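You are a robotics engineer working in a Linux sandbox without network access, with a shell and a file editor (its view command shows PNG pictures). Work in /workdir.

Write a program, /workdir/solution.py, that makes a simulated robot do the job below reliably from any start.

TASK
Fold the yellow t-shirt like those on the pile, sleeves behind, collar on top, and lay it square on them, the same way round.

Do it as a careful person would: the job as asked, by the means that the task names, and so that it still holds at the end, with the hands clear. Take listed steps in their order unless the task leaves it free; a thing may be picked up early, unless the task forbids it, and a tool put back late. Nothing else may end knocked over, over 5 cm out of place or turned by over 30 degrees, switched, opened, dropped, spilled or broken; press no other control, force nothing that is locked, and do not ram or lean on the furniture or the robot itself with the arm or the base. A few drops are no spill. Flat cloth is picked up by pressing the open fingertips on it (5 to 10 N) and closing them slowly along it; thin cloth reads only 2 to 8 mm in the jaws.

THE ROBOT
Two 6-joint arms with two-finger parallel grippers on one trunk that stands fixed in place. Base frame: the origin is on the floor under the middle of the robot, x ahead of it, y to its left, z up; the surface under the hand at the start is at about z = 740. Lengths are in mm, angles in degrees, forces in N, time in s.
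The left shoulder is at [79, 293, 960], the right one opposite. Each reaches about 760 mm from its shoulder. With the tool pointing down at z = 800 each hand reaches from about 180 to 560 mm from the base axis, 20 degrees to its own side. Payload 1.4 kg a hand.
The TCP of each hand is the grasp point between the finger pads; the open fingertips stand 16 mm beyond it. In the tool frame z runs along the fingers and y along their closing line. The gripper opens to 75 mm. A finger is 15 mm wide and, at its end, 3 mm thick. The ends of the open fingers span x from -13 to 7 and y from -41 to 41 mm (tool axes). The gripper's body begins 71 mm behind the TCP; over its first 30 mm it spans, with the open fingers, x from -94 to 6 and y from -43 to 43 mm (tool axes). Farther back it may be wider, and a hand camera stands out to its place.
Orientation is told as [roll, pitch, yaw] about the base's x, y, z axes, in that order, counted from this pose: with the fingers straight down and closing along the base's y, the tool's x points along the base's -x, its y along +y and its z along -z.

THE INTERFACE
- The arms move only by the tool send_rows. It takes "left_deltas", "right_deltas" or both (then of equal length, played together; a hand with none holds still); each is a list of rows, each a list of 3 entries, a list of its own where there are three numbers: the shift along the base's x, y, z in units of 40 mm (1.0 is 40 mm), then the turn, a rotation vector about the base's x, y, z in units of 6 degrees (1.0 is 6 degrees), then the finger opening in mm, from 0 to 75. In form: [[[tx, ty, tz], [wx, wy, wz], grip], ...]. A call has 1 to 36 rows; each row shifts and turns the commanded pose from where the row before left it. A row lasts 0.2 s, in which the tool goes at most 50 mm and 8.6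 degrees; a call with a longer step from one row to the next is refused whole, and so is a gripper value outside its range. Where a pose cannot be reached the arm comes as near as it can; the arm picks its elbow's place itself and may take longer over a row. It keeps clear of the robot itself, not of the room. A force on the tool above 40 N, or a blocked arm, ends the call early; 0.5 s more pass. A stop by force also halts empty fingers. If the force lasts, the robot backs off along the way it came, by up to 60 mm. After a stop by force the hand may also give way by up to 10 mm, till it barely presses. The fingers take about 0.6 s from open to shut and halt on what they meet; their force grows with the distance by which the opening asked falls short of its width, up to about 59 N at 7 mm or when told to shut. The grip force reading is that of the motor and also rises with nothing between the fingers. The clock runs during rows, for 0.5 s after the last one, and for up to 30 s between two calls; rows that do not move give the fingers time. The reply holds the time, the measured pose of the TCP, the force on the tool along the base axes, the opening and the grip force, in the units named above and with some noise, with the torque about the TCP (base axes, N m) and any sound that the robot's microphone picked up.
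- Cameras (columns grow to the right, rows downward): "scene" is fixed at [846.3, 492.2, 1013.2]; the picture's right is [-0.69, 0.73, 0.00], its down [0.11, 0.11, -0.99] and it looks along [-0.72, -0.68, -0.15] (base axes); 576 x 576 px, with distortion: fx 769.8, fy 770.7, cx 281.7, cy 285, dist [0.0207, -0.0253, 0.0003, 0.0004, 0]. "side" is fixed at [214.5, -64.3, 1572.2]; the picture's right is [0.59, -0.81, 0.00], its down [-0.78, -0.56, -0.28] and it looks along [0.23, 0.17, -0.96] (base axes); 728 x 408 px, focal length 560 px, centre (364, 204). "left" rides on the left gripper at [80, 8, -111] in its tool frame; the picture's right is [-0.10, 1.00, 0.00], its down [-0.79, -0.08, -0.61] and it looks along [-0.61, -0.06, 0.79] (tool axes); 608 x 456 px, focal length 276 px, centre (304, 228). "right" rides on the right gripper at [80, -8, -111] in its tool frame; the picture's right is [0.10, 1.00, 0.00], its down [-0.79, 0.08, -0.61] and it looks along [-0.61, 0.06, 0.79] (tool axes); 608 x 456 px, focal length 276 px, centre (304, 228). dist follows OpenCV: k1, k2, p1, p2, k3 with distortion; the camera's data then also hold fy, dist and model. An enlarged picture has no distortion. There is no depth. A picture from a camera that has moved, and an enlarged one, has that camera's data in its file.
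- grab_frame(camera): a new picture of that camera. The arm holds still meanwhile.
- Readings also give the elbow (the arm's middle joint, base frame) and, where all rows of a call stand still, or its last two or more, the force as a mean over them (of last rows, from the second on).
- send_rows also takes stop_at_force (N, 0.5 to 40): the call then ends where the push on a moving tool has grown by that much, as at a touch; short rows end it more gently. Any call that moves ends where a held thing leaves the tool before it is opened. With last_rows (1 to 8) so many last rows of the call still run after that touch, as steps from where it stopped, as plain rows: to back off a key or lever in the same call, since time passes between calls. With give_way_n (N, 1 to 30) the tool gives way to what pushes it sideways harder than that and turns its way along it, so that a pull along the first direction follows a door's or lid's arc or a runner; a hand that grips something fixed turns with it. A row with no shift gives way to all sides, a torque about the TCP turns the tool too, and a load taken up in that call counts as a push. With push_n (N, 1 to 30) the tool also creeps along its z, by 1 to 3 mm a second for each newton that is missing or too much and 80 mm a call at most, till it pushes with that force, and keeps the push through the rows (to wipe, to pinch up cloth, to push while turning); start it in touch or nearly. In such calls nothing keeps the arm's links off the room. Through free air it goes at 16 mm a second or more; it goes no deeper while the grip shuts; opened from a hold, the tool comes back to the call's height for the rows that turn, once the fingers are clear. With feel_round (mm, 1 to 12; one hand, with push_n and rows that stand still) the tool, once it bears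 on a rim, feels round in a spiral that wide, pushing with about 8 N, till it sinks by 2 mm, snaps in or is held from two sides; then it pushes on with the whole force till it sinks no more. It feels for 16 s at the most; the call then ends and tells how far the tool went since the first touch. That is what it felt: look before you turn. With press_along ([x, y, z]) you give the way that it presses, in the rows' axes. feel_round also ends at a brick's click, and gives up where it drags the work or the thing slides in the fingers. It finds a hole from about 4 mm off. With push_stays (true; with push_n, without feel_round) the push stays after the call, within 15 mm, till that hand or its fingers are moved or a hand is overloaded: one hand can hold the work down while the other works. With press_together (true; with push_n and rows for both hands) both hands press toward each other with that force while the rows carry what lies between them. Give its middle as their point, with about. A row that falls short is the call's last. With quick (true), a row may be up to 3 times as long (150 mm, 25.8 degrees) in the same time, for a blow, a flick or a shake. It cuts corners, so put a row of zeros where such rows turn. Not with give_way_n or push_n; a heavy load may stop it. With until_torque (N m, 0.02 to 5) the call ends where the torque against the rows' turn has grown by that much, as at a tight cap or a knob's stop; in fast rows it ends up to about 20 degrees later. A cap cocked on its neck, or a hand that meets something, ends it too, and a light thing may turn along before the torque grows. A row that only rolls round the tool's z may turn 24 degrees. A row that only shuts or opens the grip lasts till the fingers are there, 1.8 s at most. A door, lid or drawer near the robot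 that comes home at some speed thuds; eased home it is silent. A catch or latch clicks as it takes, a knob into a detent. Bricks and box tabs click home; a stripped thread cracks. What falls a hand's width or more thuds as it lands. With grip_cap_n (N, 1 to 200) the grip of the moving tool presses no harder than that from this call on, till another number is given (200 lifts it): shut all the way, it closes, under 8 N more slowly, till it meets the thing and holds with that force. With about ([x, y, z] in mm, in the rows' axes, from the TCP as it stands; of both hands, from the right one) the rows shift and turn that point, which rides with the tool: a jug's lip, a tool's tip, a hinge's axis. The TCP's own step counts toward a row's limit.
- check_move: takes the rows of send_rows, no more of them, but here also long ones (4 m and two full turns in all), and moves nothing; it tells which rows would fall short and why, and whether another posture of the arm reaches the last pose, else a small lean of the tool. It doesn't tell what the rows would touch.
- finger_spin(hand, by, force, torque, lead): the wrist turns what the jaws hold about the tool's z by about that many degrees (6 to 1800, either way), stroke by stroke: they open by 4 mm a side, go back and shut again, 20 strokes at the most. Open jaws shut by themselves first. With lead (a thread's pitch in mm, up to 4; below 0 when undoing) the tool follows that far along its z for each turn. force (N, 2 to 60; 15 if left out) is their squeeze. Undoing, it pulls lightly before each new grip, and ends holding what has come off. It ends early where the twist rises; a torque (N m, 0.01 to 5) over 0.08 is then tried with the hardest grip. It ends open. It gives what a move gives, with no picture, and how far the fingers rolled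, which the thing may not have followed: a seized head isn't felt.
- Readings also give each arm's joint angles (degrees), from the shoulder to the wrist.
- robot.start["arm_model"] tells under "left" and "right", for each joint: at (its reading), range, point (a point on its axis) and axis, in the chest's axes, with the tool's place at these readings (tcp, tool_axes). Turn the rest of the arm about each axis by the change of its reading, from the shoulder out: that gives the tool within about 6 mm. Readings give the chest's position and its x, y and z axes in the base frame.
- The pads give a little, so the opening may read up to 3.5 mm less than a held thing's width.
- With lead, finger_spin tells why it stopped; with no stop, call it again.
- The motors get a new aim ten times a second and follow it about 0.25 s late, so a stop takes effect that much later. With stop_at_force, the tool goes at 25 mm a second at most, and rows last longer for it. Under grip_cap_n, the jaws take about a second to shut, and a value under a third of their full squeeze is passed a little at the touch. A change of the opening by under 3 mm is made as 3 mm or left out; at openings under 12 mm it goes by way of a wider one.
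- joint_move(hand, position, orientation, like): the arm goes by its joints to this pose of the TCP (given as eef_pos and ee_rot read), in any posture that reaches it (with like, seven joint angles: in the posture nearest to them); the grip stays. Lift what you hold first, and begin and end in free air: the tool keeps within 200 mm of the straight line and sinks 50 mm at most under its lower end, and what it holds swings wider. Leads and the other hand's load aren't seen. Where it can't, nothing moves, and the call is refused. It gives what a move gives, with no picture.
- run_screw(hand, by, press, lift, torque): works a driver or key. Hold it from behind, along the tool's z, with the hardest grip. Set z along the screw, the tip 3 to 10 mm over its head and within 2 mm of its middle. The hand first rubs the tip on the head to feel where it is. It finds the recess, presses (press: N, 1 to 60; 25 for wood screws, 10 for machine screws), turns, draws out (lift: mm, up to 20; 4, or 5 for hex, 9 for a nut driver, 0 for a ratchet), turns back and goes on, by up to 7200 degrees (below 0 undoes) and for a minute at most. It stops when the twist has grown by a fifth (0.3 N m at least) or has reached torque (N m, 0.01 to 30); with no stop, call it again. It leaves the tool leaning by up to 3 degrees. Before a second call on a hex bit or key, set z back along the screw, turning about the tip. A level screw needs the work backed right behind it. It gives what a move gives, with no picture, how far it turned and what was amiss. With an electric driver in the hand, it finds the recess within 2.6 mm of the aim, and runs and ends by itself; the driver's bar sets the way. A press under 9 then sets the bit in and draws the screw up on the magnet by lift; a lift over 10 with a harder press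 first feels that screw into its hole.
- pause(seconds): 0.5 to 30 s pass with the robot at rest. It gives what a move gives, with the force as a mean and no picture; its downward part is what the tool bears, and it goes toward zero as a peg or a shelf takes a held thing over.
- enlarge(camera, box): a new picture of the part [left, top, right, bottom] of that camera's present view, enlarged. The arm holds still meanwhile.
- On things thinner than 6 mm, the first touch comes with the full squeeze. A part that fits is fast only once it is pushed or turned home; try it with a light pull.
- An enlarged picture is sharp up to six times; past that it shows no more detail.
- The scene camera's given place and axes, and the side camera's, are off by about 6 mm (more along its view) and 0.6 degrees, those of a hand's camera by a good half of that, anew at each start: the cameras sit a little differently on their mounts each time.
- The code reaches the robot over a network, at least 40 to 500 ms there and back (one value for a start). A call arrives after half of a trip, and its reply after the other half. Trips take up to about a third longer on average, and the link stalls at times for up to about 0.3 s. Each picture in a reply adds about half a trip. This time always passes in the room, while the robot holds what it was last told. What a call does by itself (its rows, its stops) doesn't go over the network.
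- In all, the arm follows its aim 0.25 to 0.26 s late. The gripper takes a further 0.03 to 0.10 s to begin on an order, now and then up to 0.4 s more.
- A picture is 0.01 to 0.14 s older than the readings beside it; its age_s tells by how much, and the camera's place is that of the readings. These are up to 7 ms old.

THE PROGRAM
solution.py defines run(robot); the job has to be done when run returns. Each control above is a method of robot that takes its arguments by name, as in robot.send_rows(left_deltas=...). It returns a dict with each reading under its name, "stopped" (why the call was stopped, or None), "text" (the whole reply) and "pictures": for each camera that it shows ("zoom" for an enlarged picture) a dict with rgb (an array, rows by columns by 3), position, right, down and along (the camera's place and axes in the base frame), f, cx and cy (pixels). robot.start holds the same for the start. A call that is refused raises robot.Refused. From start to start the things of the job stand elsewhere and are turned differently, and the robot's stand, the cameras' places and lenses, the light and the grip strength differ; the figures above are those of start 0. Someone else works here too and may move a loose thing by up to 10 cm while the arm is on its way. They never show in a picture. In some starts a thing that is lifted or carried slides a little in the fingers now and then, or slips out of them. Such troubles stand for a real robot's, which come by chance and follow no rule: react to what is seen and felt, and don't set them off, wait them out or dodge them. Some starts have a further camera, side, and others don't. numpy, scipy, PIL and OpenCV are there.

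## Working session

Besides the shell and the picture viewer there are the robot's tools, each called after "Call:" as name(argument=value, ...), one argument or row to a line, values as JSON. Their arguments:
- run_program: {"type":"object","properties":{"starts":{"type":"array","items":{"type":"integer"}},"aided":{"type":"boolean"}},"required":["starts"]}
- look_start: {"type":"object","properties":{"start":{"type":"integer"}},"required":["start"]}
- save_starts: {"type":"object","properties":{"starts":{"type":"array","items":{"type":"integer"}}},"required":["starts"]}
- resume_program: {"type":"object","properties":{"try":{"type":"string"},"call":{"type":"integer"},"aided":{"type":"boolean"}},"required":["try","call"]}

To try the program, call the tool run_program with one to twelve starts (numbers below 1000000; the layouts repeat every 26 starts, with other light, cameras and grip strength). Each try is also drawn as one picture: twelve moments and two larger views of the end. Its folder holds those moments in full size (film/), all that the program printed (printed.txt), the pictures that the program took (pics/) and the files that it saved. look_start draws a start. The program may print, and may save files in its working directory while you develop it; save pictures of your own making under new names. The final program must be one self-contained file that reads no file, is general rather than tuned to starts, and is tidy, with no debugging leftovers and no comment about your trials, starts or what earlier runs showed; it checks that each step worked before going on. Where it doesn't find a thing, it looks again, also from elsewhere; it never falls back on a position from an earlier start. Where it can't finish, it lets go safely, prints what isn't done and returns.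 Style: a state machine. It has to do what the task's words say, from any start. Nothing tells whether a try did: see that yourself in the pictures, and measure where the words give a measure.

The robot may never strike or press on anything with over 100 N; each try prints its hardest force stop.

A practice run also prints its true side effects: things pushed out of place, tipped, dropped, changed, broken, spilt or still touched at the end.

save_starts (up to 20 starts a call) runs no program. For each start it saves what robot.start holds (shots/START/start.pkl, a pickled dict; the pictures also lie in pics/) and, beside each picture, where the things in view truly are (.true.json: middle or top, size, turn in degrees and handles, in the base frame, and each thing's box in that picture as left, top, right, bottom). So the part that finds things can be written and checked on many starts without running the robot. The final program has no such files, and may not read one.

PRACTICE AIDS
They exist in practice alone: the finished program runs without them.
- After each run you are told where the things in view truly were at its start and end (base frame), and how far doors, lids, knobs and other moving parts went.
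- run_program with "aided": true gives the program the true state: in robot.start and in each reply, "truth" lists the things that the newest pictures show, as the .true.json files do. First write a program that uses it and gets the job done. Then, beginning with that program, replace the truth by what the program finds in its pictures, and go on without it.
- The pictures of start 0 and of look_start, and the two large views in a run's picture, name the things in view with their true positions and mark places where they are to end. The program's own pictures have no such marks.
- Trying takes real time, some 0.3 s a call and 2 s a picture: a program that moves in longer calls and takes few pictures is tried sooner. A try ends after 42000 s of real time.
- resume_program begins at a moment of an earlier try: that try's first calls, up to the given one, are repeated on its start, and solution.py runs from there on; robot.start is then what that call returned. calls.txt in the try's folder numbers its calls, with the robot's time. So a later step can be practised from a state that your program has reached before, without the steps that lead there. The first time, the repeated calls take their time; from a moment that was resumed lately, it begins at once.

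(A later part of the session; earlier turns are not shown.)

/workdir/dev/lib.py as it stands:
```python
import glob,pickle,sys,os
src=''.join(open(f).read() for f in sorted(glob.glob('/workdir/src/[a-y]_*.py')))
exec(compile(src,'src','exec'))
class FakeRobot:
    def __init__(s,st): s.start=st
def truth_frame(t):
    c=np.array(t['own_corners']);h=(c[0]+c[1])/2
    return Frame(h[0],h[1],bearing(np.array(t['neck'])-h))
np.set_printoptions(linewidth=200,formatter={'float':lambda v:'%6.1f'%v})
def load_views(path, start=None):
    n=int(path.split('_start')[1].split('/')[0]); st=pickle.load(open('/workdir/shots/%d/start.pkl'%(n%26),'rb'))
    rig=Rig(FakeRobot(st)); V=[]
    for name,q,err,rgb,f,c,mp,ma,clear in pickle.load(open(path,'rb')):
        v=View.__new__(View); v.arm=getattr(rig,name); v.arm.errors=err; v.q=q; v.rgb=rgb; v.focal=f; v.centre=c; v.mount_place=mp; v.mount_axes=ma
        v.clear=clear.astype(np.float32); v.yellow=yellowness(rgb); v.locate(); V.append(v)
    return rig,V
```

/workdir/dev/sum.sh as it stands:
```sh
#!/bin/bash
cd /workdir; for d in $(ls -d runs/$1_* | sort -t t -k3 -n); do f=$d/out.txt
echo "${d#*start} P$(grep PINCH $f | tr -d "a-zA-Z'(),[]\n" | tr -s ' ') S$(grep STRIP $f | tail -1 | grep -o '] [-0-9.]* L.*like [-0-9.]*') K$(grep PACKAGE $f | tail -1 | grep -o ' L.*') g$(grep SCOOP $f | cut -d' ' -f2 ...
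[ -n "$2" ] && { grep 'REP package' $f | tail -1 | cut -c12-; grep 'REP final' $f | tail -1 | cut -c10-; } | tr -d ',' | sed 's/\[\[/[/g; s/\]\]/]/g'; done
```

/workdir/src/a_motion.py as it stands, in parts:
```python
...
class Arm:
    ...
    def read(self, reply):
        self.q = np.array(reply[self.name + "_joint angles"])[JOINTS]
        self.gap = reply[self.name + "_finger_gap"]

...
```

Call:
run_program(
  starts=[2653,2656,2660,2662,2664,2667,2671,2676,2682,2686,2690,2698],
  aided=true,
)

```text
start 2653: the program ran to its end; ended at 276 s after 227 calls; force stops 0; side effects: none; picture: runs/036_start2653/film.png
truly, at the start (base frame, mm): yellow t-shirt middle [446.0, 56.0, 742.0], its own corners (two of the hem, then the upper outer ends) [[226.0, -126.0, 742.0], [204.0, 206.0, 742.0], [544.0, 315.0, 743.0], [577.0, -189.0, 743.0]], the middle of its top edge [648.0, 69.0, 742.0], 100% lying open; folded yellow t-shirt middle [297.0, -368.0, 792.0], turned -99.0 degrees; folded yellow t-shirt middle [299.0, -382.0, 771.0], turned -98.0 degrees; folded yellow t-shirt middle [305.0, -378.0, 750.0], turned -101.0 degrees
truly, at the end (base frame, mm): yellow t-shirt middle [284.0, -362.0, 816.0], its own corners (two of the hem, then the upper outer ends) [[374.0, -329.0, 815.0], [355.0, -429.0, 812.0], [298.0, -350.0, 808.0], [302.0, -393.0, 813.0]], the middle of its top edge [396.0, -381.0, 804.0], 29% lying open; folded yellow t-shirt middle [296.0, -370.0, 792.0], turned -99.0 degrees; folded yellow t-shirt middle [299.0, -382.0, 771.0], turned -98.0 degrees; folded yellow t-shirt middle [305.0, -378.0, 750.0], turned -101.0 degrees
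The shirt lies folded on the pile.

start 2656: the program ran to its end; ended at 346 s after 254 calls; force stops 0; side effects: none; picture: runs/036_start2656/film.png
truly, at the start (base frame, mm): yellow t-shirt middle [430.0, 33.0, 742.0], its own corners (two of the hem, then the upper outer ends) [[202.0, -138.0, 742.0], [195.0, 195.0, 742.0], [540.0, 288.0, 743.0], [550.0, -217.0, 743.0]], the middle of its top edge [633.0, 38.0, 742.0], 100% lying open; folded yellow t-shirt middle [444.0, -409.0, 792.0], turned -104.0 degrees; folded yellow t-shirt middle [445.0, -422.0, 771.0], turned -103.0 degrees
truly, at the end (base frame, mm): yellow t-shirt middle [434.0, -403.0, 813.0], its own corners (two of the hem, then the upper outer ends) [[519.0, -373.0, 811.0], [493.0, -467.0, 811.0], [467.0, -389.0, 807.0], [464.0, -451.0, 815.0]], the middle of its top edge [540.0, -437.0, 804.0], 30% lying open; folded yellow t-shirt middle [444.0, -409.0, 792.0], turned -104.0 degrees; folded yellow t-shirt middle [445.0, -422.0, 771.0], turned -103.0 degrees; folded yellow t-shirt middle [451.0, -415.0, 750.0], turned -105.0 degrees
The shirt lies folded on the pile.

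start 2660: the program ran to its end; ended at 333 s after 293 calls; force stops 0; side effects: none; picture: runs/036_start2660/film.png
truly, at the start (base frame, mm): yellow t-shirt middle [476.0, 73.0, 742.0], its own corners (two of the hem, then the upper outer ends) [[313.0, -161.0, 742.0], [202.0, 153.0, 742.0], [500.0, 349.0, 743.0], [668.0, -126.0, 743.0]], the middle of its top edge [667.0, 141.0, 742.0], 100% lying open; folded yellow t-shirt middle [367.0, -401.0, 792.0], turned -103.0 degrees; folded yellow t-shirt middle [368.0, -414.0, 771.0], turned -102.0 degrees; folded yellow t-shirt middle [374.0, -408.0, 750.0], turned -105.0 degrees
truly, at the end (base frame, mm): yellow t-shirt middle [352.0, -401.0, 814.0], its own corners (two of the hem, then the upper outer ends) [[439.0, -378.0, 811.0], [420.0, -455.0, 811.0], [391.0, -381.0, 810.0], [372.0, -418.0, 813.0]], the middle of its top edge [463.0, -431.0, 804.0], 29% lying open; folded yellow t-shirt middle [367.0, -401.0, 792.0], turned -103.0 degrees; folded yellow t-shirt middle [368.0, -414.0, 771.0], turned -102.0 degrees; folded yellow t-shirt middle [374.0, -408.0, 750.0], turned -105.0 degrees
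Trouble in lay_on: the shirt is no longer where it was
The shirt lies folded on the pile.

start 2662: the program ran to its end; ended at 323 s after 229 calls; force stops 0; side effects: none; picture: runs/036_start2662/film.png
truly, at the start (base frame, mm): yellow t-shirt middle [490.0, 60.0, 742.0], its own corners (two of the hem, then the upper outer ends) [[323.0, -171.0, 742.0], [217.0, 145.0, 742.0], [519.0, 336.0, 743.0], [678.0, -143.0, 743.0]], the middle of its top edge [682.0, 124.0, 742.0], 100% lying open; folded yellow t-shirt middle [399.0, -399.0, 792.0], turned -95.0 degrees; folded yellow t-shirt middle [402.0, -410.0, 771.0], turned -94.0 degrees; folded yellow t-shirt middle [408.0, -406.0, 750.0], turned -97.0 degrees
truly, at the end (base frame, mm): yellow t-shirt middle [389.0, -400.0, 815.0], its own corners (two of the hem, then the upper outer ends) [[470.0, -364.0, 811.0], [462.0, -444.0, 811.0], [410.0, -376.0, 808.0], [406.0, -430.0, 818.0]], the middle of its top edge [506.0, -422.0, 804.0], 29% lying open; folded yellow t-shirt middle [399.0, -400.0, 792.0], turned -95.0 degrees; folded yellow t-shirt middle [402.0, -410.0, 771.0], turned -94.0 degrees; folded yellow t-shirt middle [408.0, -406.0, 750.0], turned -97.0 degrees
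The shirt lies folded on the pile.

start 2664: the program ran to its end; ended at 336 s after 232 calls; force stops 0; side effects: none; picture: runs/036_start2664/film.png
truly, at the start (base frame, mm): yellow t-shirt middle [498.0, -28.0, 742.0], its own corners (two of the hem, then the upper outer ends) [[225.0, -112.0, 742.0], [331.0, 203.0, 742.0], [687.0, 175.0, 743.0], [527.0, -304.0, 743.0]], the middle of its top edge [690.0, -92.0, 742.0], 100% lying open; folded yellow t-shirt middle [357.0, -497.0, 792.0], turned -101.0 degrees; folded yellow t-shirt middle [358.0, -511.0, 771.0], turned -100.0 degrees; folded yellow t-shirt middle [365.0, -505.0, 750.0], turned -102.0 degrees
truly, at the end (base frame, mm): yellow t-shirt middle [349.0, -497.0, 816.0], its own corners (two of the hem, then the upper outer ends) [[414.0, -456.0, 811.0], [391.0, -541.0, 817.0], [388.0, -460.0, 810.0], [383.0, -556.0, 826.0]], the middle of its top edge [433.0, -512.0, 805.0], 28% lying open; folded yellow t-shirt middle [356.0, -498.0, 792.0], turned -100.0 degrees; folded yellow t-shirt middle [358.0, -511.0, 771.0], turned -100.0 degrees; folded yellow t-shirt middle [365.0, -505.0, 750.0], turned -102.0 degrees
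Not done: the shirt on the pile is not folded to the size of the others.

start 2667: the program ran to its end; ended at 423 s after 277 calls; force stops 0; side effects: none; picture: runs/036_start2667/film.png
truly, at the start (base frame, mm): yellow t-shirt middle [441.0, -20.0, 742.0], its own corners (two of the hem, then the upper outer ends) [[193.0, -161.0, 742.0], [228.0, 170.0, 742.0], [581.0, 219.0, 743.0], [529.0, -283.0, 743.0]], the middle of its top edge [643.0, -41.0, 742.0], 100% lying open; folded yellow t-shirt middle [388.0, -470.0, 792.0], turned -91.0 degrees; folded yellow t-shirt middle [393.0, -477.0, 771.0], turned -90.0 degrees; folded yellow t-shirt middle [397.0, -473.0, 750.0], turned -92.0 degrees
truly, at the end (base frame, mm): yellow t-shirt middle [375.0, -466.0, 815.0], its own corners (two of the hem, then the upper outer ends) [[449.0, -427.0, 810.0], [443.0, -538.0, 817.0], [398.0, -436.0, 813.0], [406.0, -480.0, 810.0]], the middle of its top edge [491.0, -459.0, 804.0], 29% lying open; folded yellow t-shirt middle [388.0, -470.0, 792.0], turned -91.0 degrees; folded yellow t-shirt middle [393.0, -477.0, 771.0], turned -90.0 degrees; folded yellow t-shirt middle [397.0, -473.0, 750.0], turned -92.0 degrees
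The shirt lies folded on the pile.

start 2671: the program ran to its end; ended at 408 s after 271 calls; force stops 0; side effects: none; picture: runs/036_start2671/film.png
truly, at the start (base frame, mm): yellow t-shirt middle [496.0, -42.0, 742.0], its own corners (two of the hem, then the upper outer ends) [[243.0, -173.0, 742.0], [291.0, 156.0, 742.0], [646.0, 191.0, 743.0], [573.0, -308.0, 743.0]], the middle of its top edge [697.0, -71.0, 742.0], 100% lying open; folded yellow t-shirt middle [491.0, -580.0, 792.0], turned -74.0 degrees; folded yellow t-shirt middle [497.0, -584.0, 771.0], turned -73.0 degrees; folded yellow t-shirt middle [501.0, -575.0, 750.0], turned -76.0 degrees
truly, at the end (base frame, mm): yellow t-shirt middle [476.0, -595.0, 815.0], its own corners (two of the hem, then the upper outer ends) [[537.0, -527.0, 813.0], [556.0, -611.0, 817.0], [535.0, -620.0, 823.0], [516.0, -633.0, 824.0]], the middle of its top edge [577.0, -555.0, 804.0], 27% lying open; folded yellow t-shirt middle [491.0, -582.0, 792.0], turned -73.0 degrees; folded yellow t-shirt middle [497.0, -584.0, 771.0], turned -73.0 degrees; folded yellow t-shirt middle [501.0, -575.0, 750.0], turned -76.0 degrees
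Trouble in lay_on: the shirt is no longer where it was
The shirt lies folded on the pile.

start 2676: the program ran to its end; ended at 352 s after 251 calls; force stops 0; side effects: none; picture: runs/036_start2676/film.png
truly, at the start (base frame, mm): yellow t-shirt middle [505.0, 106.0, 742.0], its own corners (two of the hem, then the upper outer ends) [[291.0, -83.0, 742.0], [258.0, 248.0, 742.0], [594.0, 368.0, 743.0], [644.0, -134.0, 743.0]], the middle of its top edge [707.0, 126.0, 742.0], 100% lying open; folded yellow t-shirt middle [475.0, -348.0, 792.0], turned -101.0 degrees; folded yellow t-shirt middle [477.0, -363.0, 771.0], turned -100.0 degrees; folded yellow t-shirt middle [483.0, -356.0, 750.0], turned -102.0 degrees
truly, at the end (base frame, mm): yellow t-shirt middle [460.0, -349.0, 814.0], its own corners (two of the hem, then the upper outer ends) [[534.0, -323.0, 811.0], [513.0, -414.0, 813.0], [485.0, -312.0, 811.0], [476.0, -388.0, 813.0]], the middle of its top edge [565.0, -371.0, 804.0], 30% lying open; folded yellow t-shirt middle [475.0, -348.0, 792.0], turned -101.0 degrees; folded yellow t-shirt middle [477.0, -363.0, 771.0], turned -100.0 degrees; folded yellow t-shirt middle [483.0, -356.0, 750.0], turned -102.0 degrees
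The shirt lies folded on the pile.

start 2682: the program ran to its end; ended at 416 s after 347 calls; force stops 0; side effects: none; picture: runs/036_start2682/film.png
truly, at the start (base frame, mm): yellow t-shirt middle [430.0, 33.0, 742.0], its own corners (two of the hem, then the upper outer ends) [[202.0, -138.0, 742.0], [195.0, 195.0, 742.0], [540.0, 288.0, 743.0], [550.0, -217.0, 743.0]], the middle of its top edge [633.0, 38.0, 742.0], 100% lying open; folded yellow t-shirt middle [444.0, -409.0, 792.0], turned -104.0 degrees; folded yellow t-shirt middle [445.0, -422.0, 771.0], turned -103.0 degrees
truly, at the end (base frame, mm): yellow t-shirt middle [429.0, -409.0, 815.0], its own corners (two of the hem, then the upper outer ends) [[536.0, -368.0, 812.0], [501.0, -464.0, 814.0], [433.0, -480.0, 811.0], [423.0, -340.0, 811.0]], the middle of its top edge [535.0, -405.0, 808.0], 31% lying open; folded yellow t-shirt middle [442.0, -412.0, 792.0], turned -102.0 degrees; folded yellow t-shirt middle [445.0, -422.0, 771.0], turned -103.0 degrees; folded yellow t-shirt middle [451.0, -415.0, 750.0], turned -105.0 degrees
Trouble in lay_on: practice drop
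Not done: the shirt on the pile is not folded to the size of the others.

start 2686: the program ran to its end; ended at 412 s after 322 calls; force stops 0; side effects: none; picture: runs/036_start2686/film.png
truly, at the start (base frame, mm): yellow t-shirt middle [476.0, 73.0, 742.0], its own corners (two of the hem, then the upper outer ends) [[313.0, -161.0, 742.0], [202.0, 153.0, 742.0], [500.0, 349.0, 743.0], [668.0, -127.0, 743.0]], the middle of its top edge [667.0, 141.0, 742.0], 100% lying open; folded yellow t-shirt middle [367.0, -401.0, 792.0], turned -103.0 degrees; folded yellow t-shirt middle [368.0, -414.0, 771.0], turned -102.0 degrees; folded yellow t-shirt middle [374.0, -408.0, 750.0], turned -105.0 degrees
truly, at the end (base frame, mm): yellow t-shirt middle [351.0, -385.0, 812.0], its own corners (two of the hem, then the upper outer ends) [[413.0, -386.0, 811.0], [399.0, -464.0, 814.0], [370.0, -392.0, 808.0], [410.0, -387.0, 827.0]], the middle of its top edge [462.0, -345.0, 789.0], 29% lying open; folded yellow t-shirt middle [360.0, -417.0, 792.0], turned -106.0 degrees; folded yellow t-shirt middle [366.0, -418.0, 771.0], turned -104.0 degrees; folded yellow t-shirt middle [373.0, -411.0, 750.0], turned -106.0 degrees
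Trouble in lay_on: practice drop
The shirt lies folded on the pile.

start 2690: the program ran to its end; ended at 384 s after 274 calls; force stops 0; side effects: none; picture: runs/036_start2690/film.png
truly, at the start (base frame, mm): yellow t-shirt middle [498.0, -28.0, 742.0], its own corners (two of the hem, then the upper outer ends) [[225.0, -112.0, 742.0], [331.0, 203.0, 742.0], [687.0, 175.0, 743.0], [527.0, -304.0, 743.0]], the middle of its top edge [690.0, -92.0, 742.0], 100% lying open; folded yellow t-shirt middle [357.0, -497.0, 792.0], turned -101.0 degrees; folded yellow t-shirt middle [358.0, -511.0, 771.0], turned -100.0 degrees; folded yellow t-shirt middle [365.0, -505.0, 750.0], turned -102.0 degrees
truly, at the end (base frame, mm): yellow t-shirt middle [359.0, -420.0, 795.0], its own corners (two of the hem, then the upper outer ends) [[440.0, -406.0, 784.0], [424.0, -465.0, 818.0], [393.0, -398.0, 775.0], [389.0, -460.0, 826.0]], the middle of its top edge [460.0, -449.0, 806.0], 23% lying open; folded yellow t-shirt middle [357.0, -497.0, 792.0], turned -101.0 degrees; folded yellow t-shirt middle [358.0, -511.0, 771.0], turned -100.0 degrees; folded yellow t-shirt middle [365.0, -505.0, 750.0], turned -102.0 degrees
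Trouble in lay_on: practice drop
Trouble in draw_back: the shirt is no longer where it was
Trouble in draw_back: the shirt is no longer where it was
Trouble in draw_back: the shirt is no longer where it was
Not done: the folded shirt is not on the pile.

start 2698: the program ran to its end; ended at 483 s after 317 calls; force stops 0; side effects: none; picture: runs/036_start2698/film.png
truly, at the start (base frame, mm): yellow t-shirt middle [455.0, 21.0, 742.0], its own corners (two of the hem, then the upper outer ends) [[230.0, -153.0, 742.0], [218.0, 180.0, 742.0], [561.0, 278.0, 743.0], [579.0, -227.0, 743.0]], the middle of its top edge [658.0, 29.0, 742.0], 100% lying open; folded yellow t-shirt middle [406.0, -447.0, 792.0], turned -90.0 degrees; folded yellow t-shirt middle [412.0, -454.0, 771.0], turned -89.0 degrees; folded yellow t-shirt middle [415.0, -449.0, 750.0], turned -92.0 degrees
truly, at the end (base frame, mm): yellow t-shirt middle [399.0, -438.0, 814.0], its own corners (two of the hem, then the upper outer ends) [[484.0, -408.0, 813.0], [473.0, -479.0, 817.0], [421.0, -394.0, 812.0], [427.0, -453.0, 823.0]], the middle of its top edge [518.0, -423.0, 804.0], 31% lying open; folded yellow t-shirt middle [407.0, -457.0, 792.0], turned -93.0 degrees; folded yellow t-shirt middle [412.0, -457.0, 771.0], turned -89.0 degrees; folded yellow t-shirt middle [415.0, -453.0, 750.0], turned -92.0 degrees
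Trouble in lay_on: practice drop
Not done: the folded shirt does not lie square on the pile.
```

```bash
cd /workdir; dev/sum.sh 036 1 | cut -c1-220; for d in runs/036_*; do echo $d $(grep MISSING $d/out.txt | cut -d' ' -f2) $(grep MARK $d/out.txt); done; python3 dev/fin.py 036 inspect:-1
```

```text
2653 P 2.3 2.7 2.5 3.1 2.3 2.7 S] -0.1 L 443 W 188 neck -4 like 2.8 K L 218 W 200 neck 9 like 2.0 g8.6 [-2 2] -0 O [-3 2 7 13]
 hem [68 41] [65 -50] slv [-1 17] [11 -32] neck [102 6] c [-14 -3] top 777
 hem [69 58] [68 -43] slv [-2 25] [9 -17] neck [100 11] c [-14 11] top 841 pile [-1 5] 1
2656 P 2.3 4.3 3.0 3.3 2.3 2.6 S] -0.7 L 439 W 186 neck 3 like 2.1 K L 227 W 192 neck -5 like 1.8 g6.3 [-1 2] -0 O [3 6 2 16]
 hem [71 36] [69 -50] slv [28 17] [33 -44] neck [113 -10] c [-4 -2] top 772
 hem [63 56] [60 -42] slv [16 28] [28 -33] neck [98 -1] c [-13 7] top 833 pile [-2 3] -0
2660 P 2.3 2.9 2.3 3.2 2.6 2.6 S] 1.2 L 439 W 186 neck 2 like 2.1 K L 223 W 194 neck -3 like 0.4 g7.0 [-2 -0] -1 O [5 1 11 7]
 hem [70 41] [71 -31] slv [25 27] [14 -12] neck [111 2] c [-7 -2] top 771
 hem [69 43] [68 -36] slv [23 29] [13 -12] neck [104 -3] c [-10 0] top 837 pile [4 4] 1
2662 P 2.5 3.2 2.5 3.6 2.9 3.2 S] 2.2 L 443 W 190 neck 3 like 2.8 K L 231 W 198 neck -3 like 0.8 g6.5 [1 0] -1 O [-3 10 10 10]
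 hem [55 32] [57 -35] slv [1 26] [-6 -32] neck [103 -11] c [-20 -4] top 774
 hem [59 45] [59 -36] slv [1 27] [2 -27] neck [101 -10] c [-18 1] top 844 pile [-8 2] 0
2664 P 2.1 3.5 3.0 2.7 3.4 2.9 S] -0.8 L 445 W 178 neck 3 like 2.8 K L 243 W 188 neck 6 like -0.5 g7.7 [0 1] -2 O [-3 6 6 14]
 hem [38 44] [38 -23] slv [13 44] [30 -46] neck [117 8] c [-16 6] top 771
 hem [48 67] [43 -21] slv [23 58] [38 -37] neck [78 16] c [-7 14] top 849 pile [0 14] 2
2667 P 2.7 3.9 2.4 3.5 2.0 3.1 S] 2.1 L 440 W 186 neck -1 like 2.2 K L 224 W 196 neck 19 like 1.8 g7.6 [-1 3] 0 O [1 8 5 15]
 hem [66 36] [67 -59] slv [20 40] [25 -1] neck [116 16] c [-4 2] top 779
 hem [67 52] [62 -59] slv [16 42] [24 -2] neck [109 20] c [-7 12] top 841 pile [6 8] -0
2671 P 2.5 3.9 3.6 3.4 2.5 3.1 S] 0.1 L 440 W 176 neck -1 like 2.7 K L 223 W 194 neck 21 like 0.5 g7.6 [1 2] 7 O [3 -4 20 0]
 hem [58 28] [52 -42] slv [26 -45] [2 -48] neck [99 12] c [-18 2] top 773
 hem [47 37] [39 -49] slv [16 -51] [-6 -57] neck [76 -2] c [-32 -8] top 841 pile [-14 -1] -1
2676 P 2.4 3.5 2.7 3.0 2.4 3.0 S] 3.0 L 445 W 188 neck -1 like 2.7 K L 240 W 200 neck 1 like 1.0 g7.8 [-2 2] -0 O [9 3 12 8]
 hem [43 32] [43 -53] slv [-8 36] [-1 -40] neck [108 -5] c [-22 -6] top 777
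 hem [43 34] [39 -60] slv [-7 36] [-2 -41] neck [83 -8] c [-25 -5] top 842 pile [-10 -2] -1
2682 P 1.5 3.0 3.0 4.5 3.6 2.1 S] -1.5 L 428 W 180 neck 11 like 3.0 K L 205 W 210 neck 24 like 1.0 g6.3 7.5 [-2 1] -0 O [5 -5 19 21]
 hem [90 39] [73 -45] slv [11 -73] [-21 48] neck [100 17] c [-2 -10] top 781
 hem [76 61] [64 -41] slv [1 -72] [-40 62] neck [83 24] c [-19 -4] top 838 pile [-5 -4] 1
2686 P 2.4 3.2 2.0 1.9 2.5 2.8 S] 0.8 L 444 W 186 neck 3 like 2.7 K L 203 W 176 neck -22 like -2.5 g4.6 6.6 [-2 1] -1 O [7 -1 2 22]
 hem [53 19] [49 -44] slv [14 8] [30 -13] neck [82 -11] c [-3 -3] top 795
 hem [45 45] [52 -34] slv [5 28] [43 44] neck [82 98] c [-15 30] top 842 pile [2 2] -1
2690 P 2.0 2.9 2.8 3.4 2.6 2.2 S] -1.4 L 443 W 180 neck -3 like 2.6 K L 222 W 188 neck 9 like 1.2 g7.1  
 hem [61 34] [58 -40] slv [13 41] [24 -44] neck [107 11] c [-14 3] top 774
2698 P 2.2 3.2 2.6 2.9 2.6 2.9 S] -1.6 L 440 W 184 neck 6 like 2.2 K L 219 W 174 neck 9 like -1.8 g5.8 6.1 [-2 5] 3 O [-1 10 1 30]
 hem [65 15] [58 -17] slv [3 32] [3 -8] neck [101 3] c [-14 -4] top 788
 hem [64 43] [53 -28] slv [1 57] [7 -2] neck [98 28] c [-21 13] top 841 pile [-13 -6] -3
runs/036_start2653 0.00 0.00 0.00 0.01 MARK [102.4 0.2 25.2]
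runs/036_start2656 0.02 0.00 0.00 0.00 0.00 MARK [109.0 2.9 27.2]
runs/036_start2660 0.00 0.00 0.00 0.00 0.00 0.01 MARK [100.9 -6.1 24.2]
runs/036_start2662 0.00 0.00 0.00 0.00 MARK [107.8 -7.4 27.3]
runs/036_start2664 0.00 0.00 0.00 0.00 MARK [123.7 -10.7 30.2]
runs/036_start2667 0.00 0.00 0.00 0.00 0.00 MARK [107.6 10.9 28.5]
runs/036_start2671 0.00 0.00 0.00 0.37 0.21 MARK [103.3 -6.6 30.2]
runs/036_start2676 0.00 0.00 0.00 0.00 0.01 MARK [114.8 -0.4 26.8]
runs/036_start2682 0.00 0.00 0.00 0.00 0.00 0.00 0.00 0.08 MARK [88.6 8.2 26.0]
runs/036_start2686 0.00 0.00 0.00 0.08 0.03 0.11 MARK [110.1 44.5 28.1]
runs/036_start2690 0.00 0.03 0.00 0.11 0.26 0.25 0.27
runs/036_start2698 0.00 0.00 0.00 0.00 0.00 0.07 0.11 MARK [112.1 25.7 29.8]
```

View /workdir/dev/v.jpg

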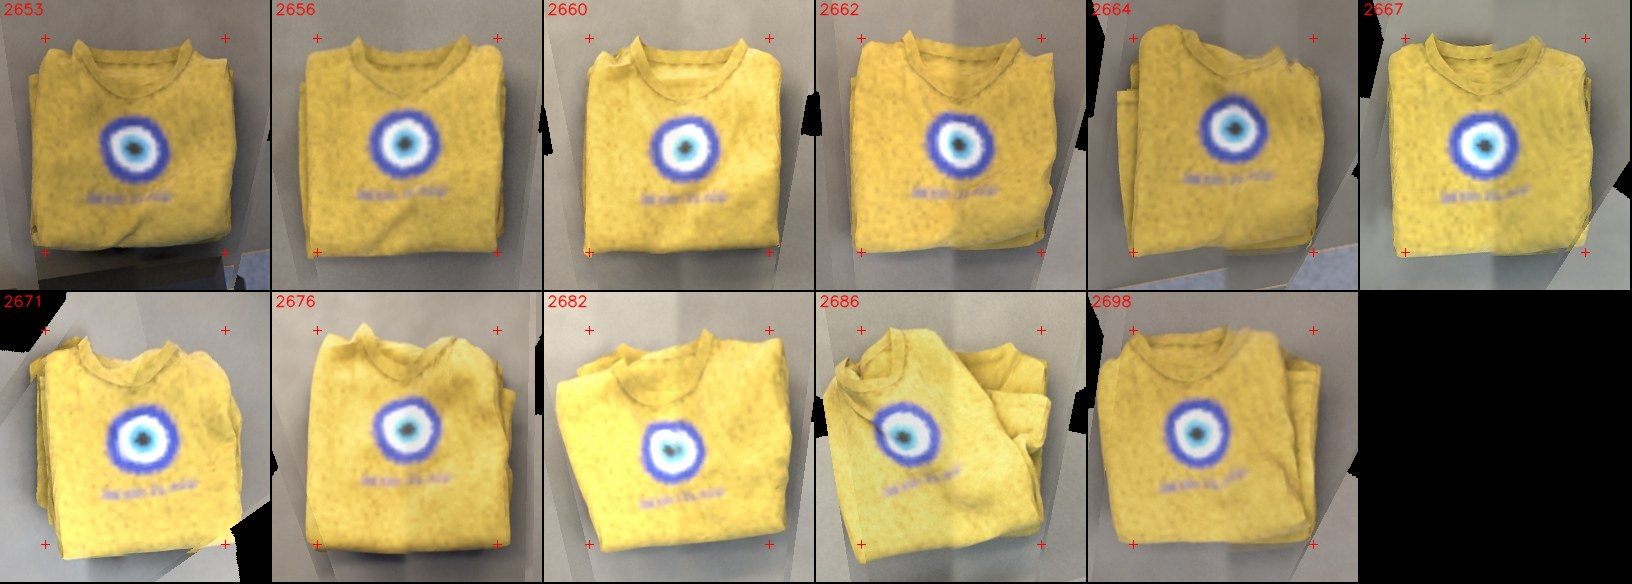

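```bash
cd /workdir && cat > dev/lens.py <<'EOF'
import sys,glob,re,numpy as np
rows=[]
for r in sys.argv[1:]:
  for d in sorted(glob.glob('/workdir/runs/%s_*'%r)):
    T=open(d+'/out.txt').read().split('\n')
    g=lambda k:[[float(w) for w in re.findall(r'-?\d+\.?\d*',l)] for l in T if l.startswith(k)]
    P,K,S,C,R,F=g('PILE'),g('PACKAGE'),g('STRIP'),g('COLLAR'),g('REP package'),g('REP final')
    if not K: continue
    n=int(d.split('start')[1])
    print(n,'%2d'%(n%26),'pile L',[int(p[3]) for p in P[:2]],'W',[int(p[4]) for p in P[:2]],'top %.0f'%P[0][-1],'strip',int(S[-1][3]),int(S[-1][4]),'col',C[-1],'K L',[int(k[3]) for k in K[:3]],'W',[int(k[4]) for k in K[:3]], *(['hem',int((R[0][0]+R[0][2])/2+K[0][3]/2),'neck',int(R[0][8]+K[0][3]/2),'fin neck-c',int(F[0][8]-F[0][10]),'was',int(R[-1][8]-R[-1][10])] if R and F else []))
EOF
python3 dev/lens.py 034 035 036
```

```text
2526  4 pile L [214, 214] W [182, 180] top 800 strip 439 178 col [27.0, 8.0] K L [235, 230, 229] W [184, 180, 184] hem 166 neck 225 fin neck-c 87 was 124
2530  8 pile L [212, 212] W [180, 178] top 805 strip 444 180 col [27.0, 8.0] K L [225, 223] W [196, 192] hem 174 neck 217 fin neck-c 118 was 120
2545 23 pile L [214, 216] W [182, 182] top 797 strip 440 182 col [27.0, 8.0] K L [221, 218, 218] W [186, 190, 188] hem 186 neck 218 fin neck-c 109 was 114
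2561 13 pile L [214, 212] W [180, 178] top 802 strip 439 178 col [27.0, 8.0] K L [226, 224, 220] W [186, 184, 184] hem 158 neck 206 fin neck-c 118 was 120
2563 15 pile L [215, 215] W [182, 180] top 797 strip 434 182 col [27.0, 8.0] K L [231, 228, 226] W [184, 182, 182] hem 160 neck 215 fin neck-c 89 was 120
2566 18 pile L [212, 214] W [178, 178] top 806 strip 447 164 col [27.0, 8.0] K L [214, 210, 211] W [172, 178, 178] hem 179 neck 200 fin neck-c 109 was 108
2573 25 pile L [213, 214] W [180, 180] top 799 strip 442 180 col [27.0, 8.0] K L [222, 219, 216] W [186, 186, 186] hem 174 neck 205 fin neck-c 114 was 116
2576  2 pile L [214, 212] W [182, 182] top 802 strip 448 180 col [27.0, 8.0] K L [227, 225, 222] W [192, 190, 190] hem 175 neck 211 fin neck-c 109 was 118
2580  6 pile L [214, 215] W [180, 178] top 804 strip 441 178 col [27.0, 8.0] K L [218, 219, 218] W [190, 184, 186] hem 190 neck 217 fin neck-c 113 was 116
2585 11 pile L [215, 214] W [184, 182] top 798 strip 443 180 col [27.0, 8.0] K L [215, 217, 215] W [188, 186, 186] hem 180 neck 207 fin neck-c 108 was 113
2595 21 pile L [216, 216] W [182, 182] top 797 strip 441 178 col [27.0, 8.0] K L [205, 228] W [186, 184] hem 188 neck 214 fin neck-c 95 was 121
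2600  0 pile L [216, 215] W [182, 182] top 798 strip 439 178 col [27.0, 8.0] K L [222, 221, 220] W [194, 194, 192]
2603  3 pile L [210, 208] W [170, 172] top 800 strip 428 174 col [27.0, 8.0] K L [213, 204, 209] W [176, 168, 170]
2607  7 pile L [218, 219] W [178, 178] top 798 strip 436 180 col [27.0, 4.0] K L [210, 205, 207] W [188, 182, 184]
2614 14 pile L [212, 214] W [180, 180] top 802 strip 441 184 col [27.0, 8.0] K L [214, 216, 212] W [200, 196, 198]
2617 17 pile L [216, 216] W [178, 178] top 801 strip 441 174 col [27.0, 8.0] K L [212, 230, 231] W [188, 194, 192]
2620 20 pile L [218, 213] W [184, 182] top 795 strip 440 188 col [27.0, 4.0] K L [219, 211] W [186, 186]
2627  1 pile L [216, 214] W [182, 180] top 802 strip 441 186 col [27.0, 8.0] K L [220, 219] W [200, 202]
2631  5 pile L [214, 214] W [184, 182] top 797 strip 440 184 col [27.0, 8.0] K L [225, 223, 222] W [182, 182, 186]
2635  9 pile L [212, 206] W [178, 182] top 803 strip 433 178 col [27.0, 4.0] K L [214, 214, 212] W [180, 184, 184]
2638 12 pile L [214, 214] W [180, 178] top 803 strip 445 184 col [27.0, 8.0] K L [221, 220] W [188, 186]
2645 19 pile L [217, 219] W [178, 178] top 802 strip 441 174 col [27.0, 8.0] K L [216, 213] W [180, 178]
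2650 24 pile L [217, 217] W [182, 182] top 799 strip 444 180 col [27.0, 8.0] K L [228, 224, 225] W [192, 194, 194]
2653  1 pile L [216, 215] W [182, 180] top 802 strip 443 188 col [27.0, 8.0] K L [224, 218] W [198, 200] hem 184 neck 221 fin neck-c 114 was 116
2656  4 pile L [217, 216] W [184, 182] top 797 strip 439 186 col [27.0, 4.0] K L [229, 227, 227] W [190, 188, 192] hem 172 neck 216 fin neck-c 111 was 117
2660  8 pile L [216, 210] W [182, 180] top 802 strip 439 186 col [27.0, 4.0] K L [229, 220, 212] W [192, 190, 186] hem 175 neck 217 fin neck-c 114 was 118
2662 10 pile L [216, 216] W [182, 182] top 800 strip 443 190 col [27.0, 4.0] K L [232, 231] W [200, 198] hem 187 neck 235 fin neck-c 119 was 123
2664 12 pile L [216, 218] W [184, 182] top 800 strip 445 178 col [27.0, 4.0] K L [247, 243] W [186, 188] hem 164 neck 245 fin neck-c 85 was 133
2667 15 pile L [215, 215] W [184, 180] top 798 strip 440 186 col [27.0, 4.0] K L [230, 226, 224] W [196, 196, 196] hem 160 neck 213 fin neck-c 116 was 120
2671 19 pile L [218, 215] W [178, 178] top 799 strip 440 176 col [27.0, 4.0] K L [224, 220, 223] W [194, 194, 194] hem 173 neck 218 fin neck-c 108 was 117
2676 24 pile L [218, 217] W [182, 182] top 799 strip 445 188 col [27.0, 4.0] K L [243, 240, 240] W [200, 202, 200] hem 178 neck 244 fin neck-c 108 was 130
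2682  4 pile L [212, 210] W [180, 182] top 801 strip 428 180 col [27.0, 4.0] K L [208, 201, 201] W [206, 190, 196] hem 176 neck 192 fin neck-c 102 was 102
2686  8 pile L [215, 212] W [180, 178] top 805 strip 444 186 col [27.0, 8.0] K L [245, 240, 202] W [188, 188, 172] hem 161 neck 237 fin neck-c 97 was 85
2690 12 pile L [214, 215] W [182, 180] top 800 strip 443 180 col [27.0, 4.0] K L [224, 222] W [191, 188]
2698 20 pile L [216, 215] W [186, 184] top 796 strip 440 184 col [27.0, 4.0] K L [232, 227, 227] W [194, 190, 192] hem 183 neck 230 fin neck-c 119 was 115
```

```bash
cd /workdir && for n in 2667 2662 2698 2653; do grep -E '^(PACKAGE|PILE|TRUTH .*(check_package|inspect))' runs/036_start$n/out.txt | tail -5 | sed 's/.c.: \[\[.*\]\], .neck/neck/' | cut -c1-230; done; python3 - <<'EOF'
import json,glob
for n in (15,20):
  for f in sorted(glob.glob('/workdir/shots/%d/pics/*.true.json'%n))[:2]:
    j=json.load(open(f)); print(f); 
    for t in (j if isinstance(j,list) else j.get('things',[])): print('  ',t)
EOF
```

```text
PACKAGE [384.8 -118.4] 13.9 L 226 W 196 neck 21 like 1.5
TRUTH 10_check_package {neck': [497.0, -102.0, 742.0], 'top': 779.0, 'centre': [377.0, -121.0, 752.0], 'size': None, 'pile': [[388.0, -470.0, 792.0], -91.0]}
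PACKAGE [381.5 -122.6] 2.3 L 224 W 196 neck 19 like 1.8
PILE [381.8 -478.1] -0.5 L 215 W 180 neck 3 like 1.8 799.0019500711156
TRUTH 12_inspect {neck': [491.0, -459.0, 804.0], 'top': 841.0, 'centre': [375.0, -466.0, 815.0], 'size': None, 'pile': [[388.0, -470.0, 792.0], -91.0]}
PACKAGE [327.9 -8.4] -178.7 L 232 W 200 neck -3 like 1.0
TRUTH 08_check_package {neck': [527.0, -68.0, 742.0], 'top': 774.0, 'centre': [404.0, -56.0, 751.0], 'size': None, 'pile': [[399.0, -399.0, 792.0], -95.0]}
PACKAGE [424.5 -53.1] -2.0 L 231 W 198 neck -3 like 0.8
PILE [406.6 -402.7] -5.4 L 216 W 182 neck 4 like 1.9 800.2983368760663
TRUTH 10_inspect {neck': [506.0, -422.0, 804.0], 'top': 844.0, 'centre': [389.0, -400.0, 815.0], 'size': None, 'pile': [[399.0, -400.0, 792.0], -95.0]}
PILE [419.0 -444.6] 1.4 L 215 W 184 neck 3 like 1.8 796.9404755763386
TRUTH 12_check_package {neck': [512.0, -92.0, 760.0], 'top': 788.0, 'centre': [397.0, -106.0, 754.0], 'size': None, 'pile': [[407.0, -457.0, 792.0], -93.0]}
PACKAGE [411.2 -100.7] 3.3 L 219 W 174 neck 9 like -1.8
PILE [420.2 -451.1] -0.1 L 216 W 180 neck -1 like 2.0 797.8747582712375
TRUTH 14_inspect {neck': [518.0, -423.0, 804.0], 'top': 841.0, 'centre': [399.0, -438.0, 814.0], 'size': None, 'pile': [[407.0, -457.0, 792.0], -93.0]}
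PACKAGE [334.0 14.0] 179.6 L 224 W 198 neck 4 like 0.5
TRUTH 08_check_package {neck': [464.0, -46.0, 742.0], 'top': 777.0, 'centre': [349.0, -26.0, 752.0], 'size': None, 'pile': [[297.0, -368.0, 792.0], -99.0]}
PACKAGE [363.1 -26.9] -13.9 L 218 W 200 neck 9 like 2.0
PILE [295.8 -374.8] -9.8 L 215 W 180 neck 4 like 1.8 802.6081890975693
TRUTH 10_inspect {neck': [396.0, -381.0, 804.0], 'top': 841.0, 'centre': [284.0, -362.0, 816.0], 'size': None, 'pile': [[296.0, -370.0, 792.0], -99.0]}
/workdir/shots/15/pics/000_left.true.json
   {'name': 'yellow t-shirt', 'centre': [441.0, -20.0, 742.0], 'corners': [[193.0, -161.0, 742.0], [529.0, -283.0, 743.0], [581.0, 219.0, 743.0], [228.0, 170.0, 742.0]], 'top_z': 750.0, 'own_corners': [[193.0, -161.0, 742.0], [228.0, 170.0, 742.0], [581.0, 219.0, 743.0], [529.0, -283.0, 743.0]], 'lies_open': 1.0, 'neck': [643.0, -41.0, 742.0], 'box': [0, 0, 347, 300]}
   {'name': 'folded yellow t-shirt', 'centre': [388.0, -470.0, 792.0], 'size': [189.0, 229.0, 21.0], 'yaw': -91.0, 'tilt': 0, 'foot_top_z': [782.0, 802.0]}
   {'name': 'folded yellow t-shirt', 'centre': [393.0, -477.0, 771.0], 'size': [189.0, 229.0, 21.0], 'yaw': -90.0, 'tilt': 0, 'foot_top_z': [758.0, 783.0]}
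   {'name': 'folded yellow t-shirt', 'centre': [397.0, -473.0, 750.0], 'size': [189.0, 229.0, 21.0], 'yaw': -92.0, 'tilt': 0, 'foot_top_z': [738.0, 762.0]}
/workdir/shots/15/pics/000_right.true.json
   {'name': 'yellow t-shirt', 'centre': [441.0, -20.0, 742.0], 'corners': [[193.0, -161.0, 742.0], [529.0, -283.0, 743.0], [581.0, 219.0, 743.0], [228.0, 170.0, 742.0]], 'top_z': 750.0, 'own_corners': [[193.0, -161.0, 742.0], [228.0, 170.0, 742.0], [581.0, 219.0, 743.0], [529.0, -283.0, 743.0]], 'lies_open': 1.0, 'neck': [643.0, -41.0, 742.0], 'box': [231, 0, 608, 300]}
   {'name': 'folded yellow t-shirt', 'centre': [388.0, -470.0, 792.0], 'size': [189.0, 229.0, 21.0], 'yaw': -91.0, 'tilt': 0, 'foot_top_z': [782.0, 802.0], 'box': [0, 0, 114, 221]}
   {'name': 'folded yellow t-shirt', 'centre': [393.0, -477.0, 771.0], 'size': [189.0, 229.0, 21.0], 'yaw': -90.0, 'tilt': 0, 'foot_top_z': [758.0, 783.0], 'box': [46, 0, 120, 203]}
   {'name': 'folded yellow t-shirt', 'centre': [397.0, -473.0, 750.0], 'size': [189.0, 229.0, 21.0], 'yaw': -92.0, 'tilt': 0, 'foot_top_z': [738.0, 762.0], 'box': [60, 3, 132, 203]}
/workdir/shots/20/pics/000_left.true.json
   {'name': 'yellow t-shirt', 'centre': [455.0, 21.0, 742.0], 'corners': [[218.0, 180.0, 742.0], [230.0, -153.0, 742.0], [579.0, -227.0, 743.0], [561.0, 278.0, 743.0]], 'top_z': 749.0, 'own_corners': [[230.0, -153.0, 742.0], [218.0, 180.0, 742.0], [561.0, 278.0, 743.0], [579.0, -227.0, 743.0]], 'lies_open': 1.0, 'neck': [658.0, 29.0, 742.0], 'box': [23, 2, 377, 295]}
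   {'name': 'folded yellow t-shirt', 'centre': [406.0, -447.0, 792.0], 'size': [189.0, 229.0, 21.0], 'yaw': -90.0, 'tilt': 0, 'foot_top_z': [782.0, 802.0]}
/workdir/shots/20/pics/000_right.true.json
   {'name': 'yellow t-shirt', 'centre': [455.0, 21.0, 742.0], 'corners': [[218.0, 180.0, 742.0], [230.0, -153.0, 742.0], [579.0, -227.0, 743.0], [561.0, 278.0, 743.0]], 'top_z': 749.0, 'own_corners': [[230.0, -153.0, 742.0], [218.0, 180.0, 742.0], [561.0, 278.0, 743.0], [579.0, -227.0, 743.0]], 'lies_open': 1.0, 'neck': [658.0, 29.0, 742.0], 'box': [233, 61, 518, 310]}
   {'name': 'folded yellow t-shirt', 'centre': [406.0, -447.0, 792.0], 'size': [189.0, 229.0, 21.0], 'yaw': -90.0, 'tilt': 0, 'foot_top_z': [782.0, 802.0], 'box': [0, 105, 91, 256]}
```

```bash
cd /workdir && ls dev; grep -n -A8 'def observe' dev/*.py | head -40; grep STATE runs/036_start2664/out.txt | tail -6; grep -B12 -A3 TROUBLE runs/036_start2660/out.txt | cut -c1-200; grep -B5 -A3 TROUBLE runs/036_start2671/out.txt | cut -c1-200; ls runs/036_start2660/pics | tail -50 | grep png | tr '\n' ' '
```

```text
__pycache__
build.sh
camfit.py
collar_stats.py
crop.py
dbg.py
dry.py
dry_old.py
e1.py
e10.py
e11.py
e2.py
e3.py
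e4.py
e5.py
e6.py
e7.py
e8.py
e9.py
fin.py
fric.py
gf.pkl
globfit.py
hm.py
hook.py
kin.py
last.sh
lens.py
lib.py
m_right.jpg
m_scene.jpg
m_side.jpg
mont.py
obs.py
piles.pkl
relief.py
shear.py
sheet.py
show.py
src_old3
src_old4
src_old5
src_old6
src_old7
stiff.py
sum.sh
survey.py
t10.py
t11.py
t3.py
t4.py
t5.py
t6.py
t7.py
t8.py
t9.py
t_cal.py
t_mask.py
t_pile.py
t_pile2.py
t_reach.py
t_stereo.py
tpl.py
tplfit.py
v.jpg
v0.py
v1.py
v2.jpg
v2.py
v3.py
v4.py
v5.py
v6.py
v7.py
widths.py
x1.py
x2.py
x_parts.py
x_resume.py
x_slide.py
dev/obs.py:1:def observer(arm, target, camera):
dev/obs.py-2-    target, camera = np.array(target, float), np.array(camera, float)
dev/obs.py-3-    for back in np.arange(0, 0.8, 0.05):
dev/obs.py-4-        c = camera + back * (np.array([300, arm.side * 200, 1000]) - camera); d = target - c
dev/obs.py-5-        down = np.degrees(np.arctan2(-d[2], np.linalg.norm(d[:2])))
dev/obs.py-6-        for dy, up in ((0, 14), (25, 8), (-25, 8), (35, 0), (-35, 0)):
dev/obs.py-7-            axes = attitude(0, -(90 - down - up), bearing(d) + dy); pose = Pose(c - axes @ CAMERA, axes, 0)
dev/obs.py-8-            if pose.tip[2] > 790 and arm.solve(pose, arm.zero, margin=6) is not None: return pose
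dev/obs.py:9:def observe(rig, target, name, half=150):
dev/obs.py-10-    o = rig.left; s = rig.robot
dev/obs.py-11-    if s.__dict__.get('oq') is None or np.abs(s.oq.q - o.q).max() > 1: s.oq = shoot(rig, o)
dev/obs.py-12-    v = s.oq; x, y = v.project(np.array(target, float)); h = int(np.clip(276 * half / ((target - v.place) @ v.axes[:, 2]), 50, 200))
dev/obs.py-13-    x, y = int(np.clip(x, h * 1.2 + 1, 607 - h * 1.2)), int(np.clip(y, h, 456 - h))
dev/obs.py-14-    p = s.enlarge(camera='left', box=[int(x - h * 1.2), y - h, int(x + h * 1.2), y + h])['pictures']['zoom']['rgb']
dev/obs.py-15-    cv2.imwrite('s_%03d_%s.jpg' % (s.n, name), p[::-1, ::-1, ::-1] if v.axes[2, 1] > 0 else p[..., ::-1])
dev/obs.py-16-def topview(V, f, span, z, cell=0.75, power=12):
dev/obs.py-17-    P = f.point(*np.meshgrid(np.arange(span[0][1], span[0][0], -cell), np.arange(span[1][1], span[1][0], -cell), indexing='ij'), z); im = tot = 0
STATE check_package call 178 t 252
STATE line_up call 190 t 266
STATE check_pile call 190 t 266
STATE lay_on call 202 t 280
STATE inspect call 218 t 316
STATE finish call 230 t 330
REP package hem [[69, 39], [70, -33]] slv [[24, 25], [13, -14]] neck [110, 0] c [-8, -4] top 771
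STATE line_up call 208 t 234
STATE check_pile call 208 t 234
  #210 send_ t=237.1 r [312.4 -425.9 1007.3] [-2.7 1.9 60.4] g0.0 F[2.8 -0.3 1.6]  
  #213 send_ t=238.2 r [379.2 -448.5 1004.4] [-2.4 1.6 60.7] g0.0 F[-2.0 0.8 -1.9]  
  #216 send_ t=244.2 r [383.4 -380.5 1004.3] [6.9 -3.0 -98.9] g0.0 F[2.0 -1.2 1.3]  
  #219 send_ t=245.3 r [334.6 -362.9 1006.1] [2.2 -2.0 -99.7] g0.0 F[2.3 -0.4 1.5]  
TRUTH 10_check_pile {'c': [[525, -42, 748], [507, -112, 749], [478, -44, 747], [457, -79, 750]], 'neck': [554.0, -90.0, 742.0], 'top': 771.0, 'centre': [439.0, -64.0, 751.0], 'size': None, 'pile': [[3
PILE [358.8 -404.2] -13.6 L 210 W 180 neck 5 like 1.9 801.5515626157418
STATE lay_on call 220 t 245
  #222 send_ t=249.7 r [412.9 -172.7 837.7] [55.7 -1.1 -15.8] g0.0 F[-0.1 -0.2 1.1]  
MISSING 0.00
TROUBLE lay_on Trouble('the shirt is no longer where it was')
['draw_onto']
  #224 send_ t=251.8 l [333.8 244.7 969.8] [-2.5 1.3 1.8] g29.9 F[-3.8 0.5 -2.2]  
  #225 send_ t=253.9 r [410.3 -171.1 882.3] [56.3 -1.5 -15.1] g29.9 F[-1.1 -0.8 -0.8]  
TRUTH 09_check_pile {'c': [[437, -183, 750], [455, -251, 748], [432, -263, 749], [410, -274, 761]], 'neck': [481.0, -184.0, 742.0], 'top': 773.0, 'centre': [374.0, -234.0, 752.0], 'size': None, 'pile'
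PILE [504.2 -576.7] 18.8 L 215 W 178 neck 0 like 2.2 800.6604844995418
STATE lay_on call 198 t 288
  #200 send_ t=295.7 r [405.7 -344.0 836.4] [63.8 -18.6 -16.6] g0.0 F[0.5 -0.6 1.4]  
MISSING 0.37
TROUBLE lay_on Trouble('the shirt is no longer where it was')
['draw_onto', 'confirm']
  #202 send_ t=298.6 l [341.0 240.9 960.6] [0.0 -3.2 -3.2] g30.0 F[-3.9 0.4 -1.1]  
  #203 send_ t=300.9 r [398.7 -338.0 879.2] [65.0 -18.4 -16.3] g30.0 F[0.6 -0.7 -1.3]  
231_right.png 234_right.png 237_right.png 241_right.png 244_right.png 247_right.png 250_right.png 254_right.png 261_right.png 264_right.png 268_right.png 271_right.png 274_right.png 277_right.png 280_right.png 283_right.png 286_right.png 290_right.png 293_right.png 296_right.png 299_right.png 317_right.png 320_right.png 323_right.png 326_right.png 
```

```bash
cd /workdir && ls runs/036_start2660/pics | grep -E '^2[23].*png' | tr '\n' ' '; ls runs/036_start2671/pics | grep -E '^(19|20|24).*png' | tr '\n' ' '; grep -n grab runs/036_start2660/calls.txt | sed -n '45,56p'; cat dev/sheet.py | head -40
```

```text
228_right.png 231_right.png 234_right.png 237_right.png 192_right.png 196_right.png 207_right.png 241_right.png 244_right.png 248_right.png 186:186 210.3 s grab_frame
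189:189 213.4 s grab_frame
199:199 225.9 s grab_frame
202:202 227.1 s grab_frame
205:205 233.1 s grab_frame
208:208 234.2 s grab_frame
211:211 237.2 s grab_frame
214:214 238.3 s grab_frame
217:217 244.2 s grab_frame
220:220 245.4 s grab_frame
223:223 249.7 s grab_frame
230:230 258.3 s grab_frame
"""contact sheet: sheet.py RUN kind[,kind] [starts...] ; one column per start, one row per picked look"""
import sys,re,ast; sys.path.insert(0,'/workdir/dev')
from lib import *
exec(open('/workdir/dev/relief.py').read())
def truths(d):
    out={}
    for l in open(d+'/out.txt'):
        if l.startswith('TRUTH') and not l.startswith('TRUTH trace'): out[l.split()[1]]=ast.literal_eval(l[l.index('{'):])
    return out
def top(V,f,span,z,cell=1.25,power=12,one=None):
    us=np.arange(span[0][1],span[0][0],-cell); vs=np.arange(span[1][1],span[1][0],-cell)
    P=f.point(*np.meshgrid(us,vs,indexing='ij'),z); im=0; tot=0
    for v in (V if one is None else [V[one]]):
        px,o=v.project(P),P-v.place
        w=(sample(v.clear,px)>.99)*(o@v.axes[:,2]>30)*(o[...,2]**2/(o**2).sum(-1))**power
        im=im+w[...,None]*sample(v.rgb,px); tot=tot+w
    return np.ascontiguousarray((im/np.maximum(tot,1e-30)[...,None]).astype(np.uint8)[...,::-1])
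def label(im,t): cv2.putText(im,t,(3,14),0,0.5,(0,0,255),1,cv2.LINE_AA); return im
def grid(rows):
    h=[max(i.shape[0] for i in r) for r in rows]; W=max(sum(i.shape[1]+2 for i in r) for r in rows); out=np.zeros((sum(h)+2*len(h),W,3),np.uint8); y=0
    for r,hh in zip(rows,h):
        x=0
        for i in r: out[y:y+i.shape[0],x:x+i.shape[1]]=i; x+=i.shape[1]+2
        y+=hh+2
    return out
def dirs(run,starts=()): return sorted([d for d in glob.glob('/workdir/runs/%s_*'%run) if not starts or d.split('start')[1] in starts],key=lambda d:int(d.split('start')[1]))
def looks(d,kind): return sorted(glob.glob(d+'/v_??_%s.pkl'%kind))
if __name__=='__main__':
    rows=[]
    for spec in sys.argv[2].split(','):
        kind,i=spec.split(':'); row=[]
        for d in dirs(sys.argv[1],sys.argv[3:]):
            L=looks(d,kind)
            try: p=L[int(i)]
            except IndexError: continue
            rig,V=load_views(p); n=d.split('start')[1]
            if kind in('check_side','check_strip','check_flat'):
                x0=250 if kind!='check_strip' else 205
                t=truths(d).get(os.path.basename(p)[2:-4]); y=t['neck'][1] if t else 10
                im=top(V,Frame(x0,y/2+5,0),((0,500),(-135,135)),748,1.9)
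```

```bash
cd /workdir && ls runs/036_start2660/pics | grep png | tr '\n' ' ' | sed 's/.png//g' | cut -c400-; python3 - <<'EOF'
import json,glob,cv2,numpy as np
ims=[]
for n in (2660,2671):
    for f in sorted(glob.glob('/workdir/runs/036_start%d/pics/*_right.json'%n)):
        j=json.load(open(f))
        if j['along'][1]>0.55 and j['position'][2]<930 and int(f.split('/')[-1][:3])>180: print(f,j['position']); ims.append(cv2.imread(f.replace('.json','.png')))
cv2.imwrite('/workdir/dev/v.jpg',cv2.resize(np.hstack(ims),None,fx=.65,fy=.65))
EOF
```

```text
ht 186_right 189_right 193_right 204_right 207_right 210_right 214_right 217_right 228_right 231_right 234_right 237_right 241_right 244_right 247_right 250_right 254_right 261_right 264_right 268_right 271_right 274_right 277_right 280_right 283_right 286_right 290_right 293_right 296_right 299_right 317_right 320_right 323_right 326_right Traceback (most recent call last):
  File "<stdin>", line 7, in <module>
    return _nx.concatenate(arrs, 1, dtype=dtype, casting=casting)
           ~~~~~~~~~~~~~~~^^^^^^^^^^^^^^^^^^^^^^^^^^^^^^^^^^^^^^^
ValueError: need at least one array to concatenate
```

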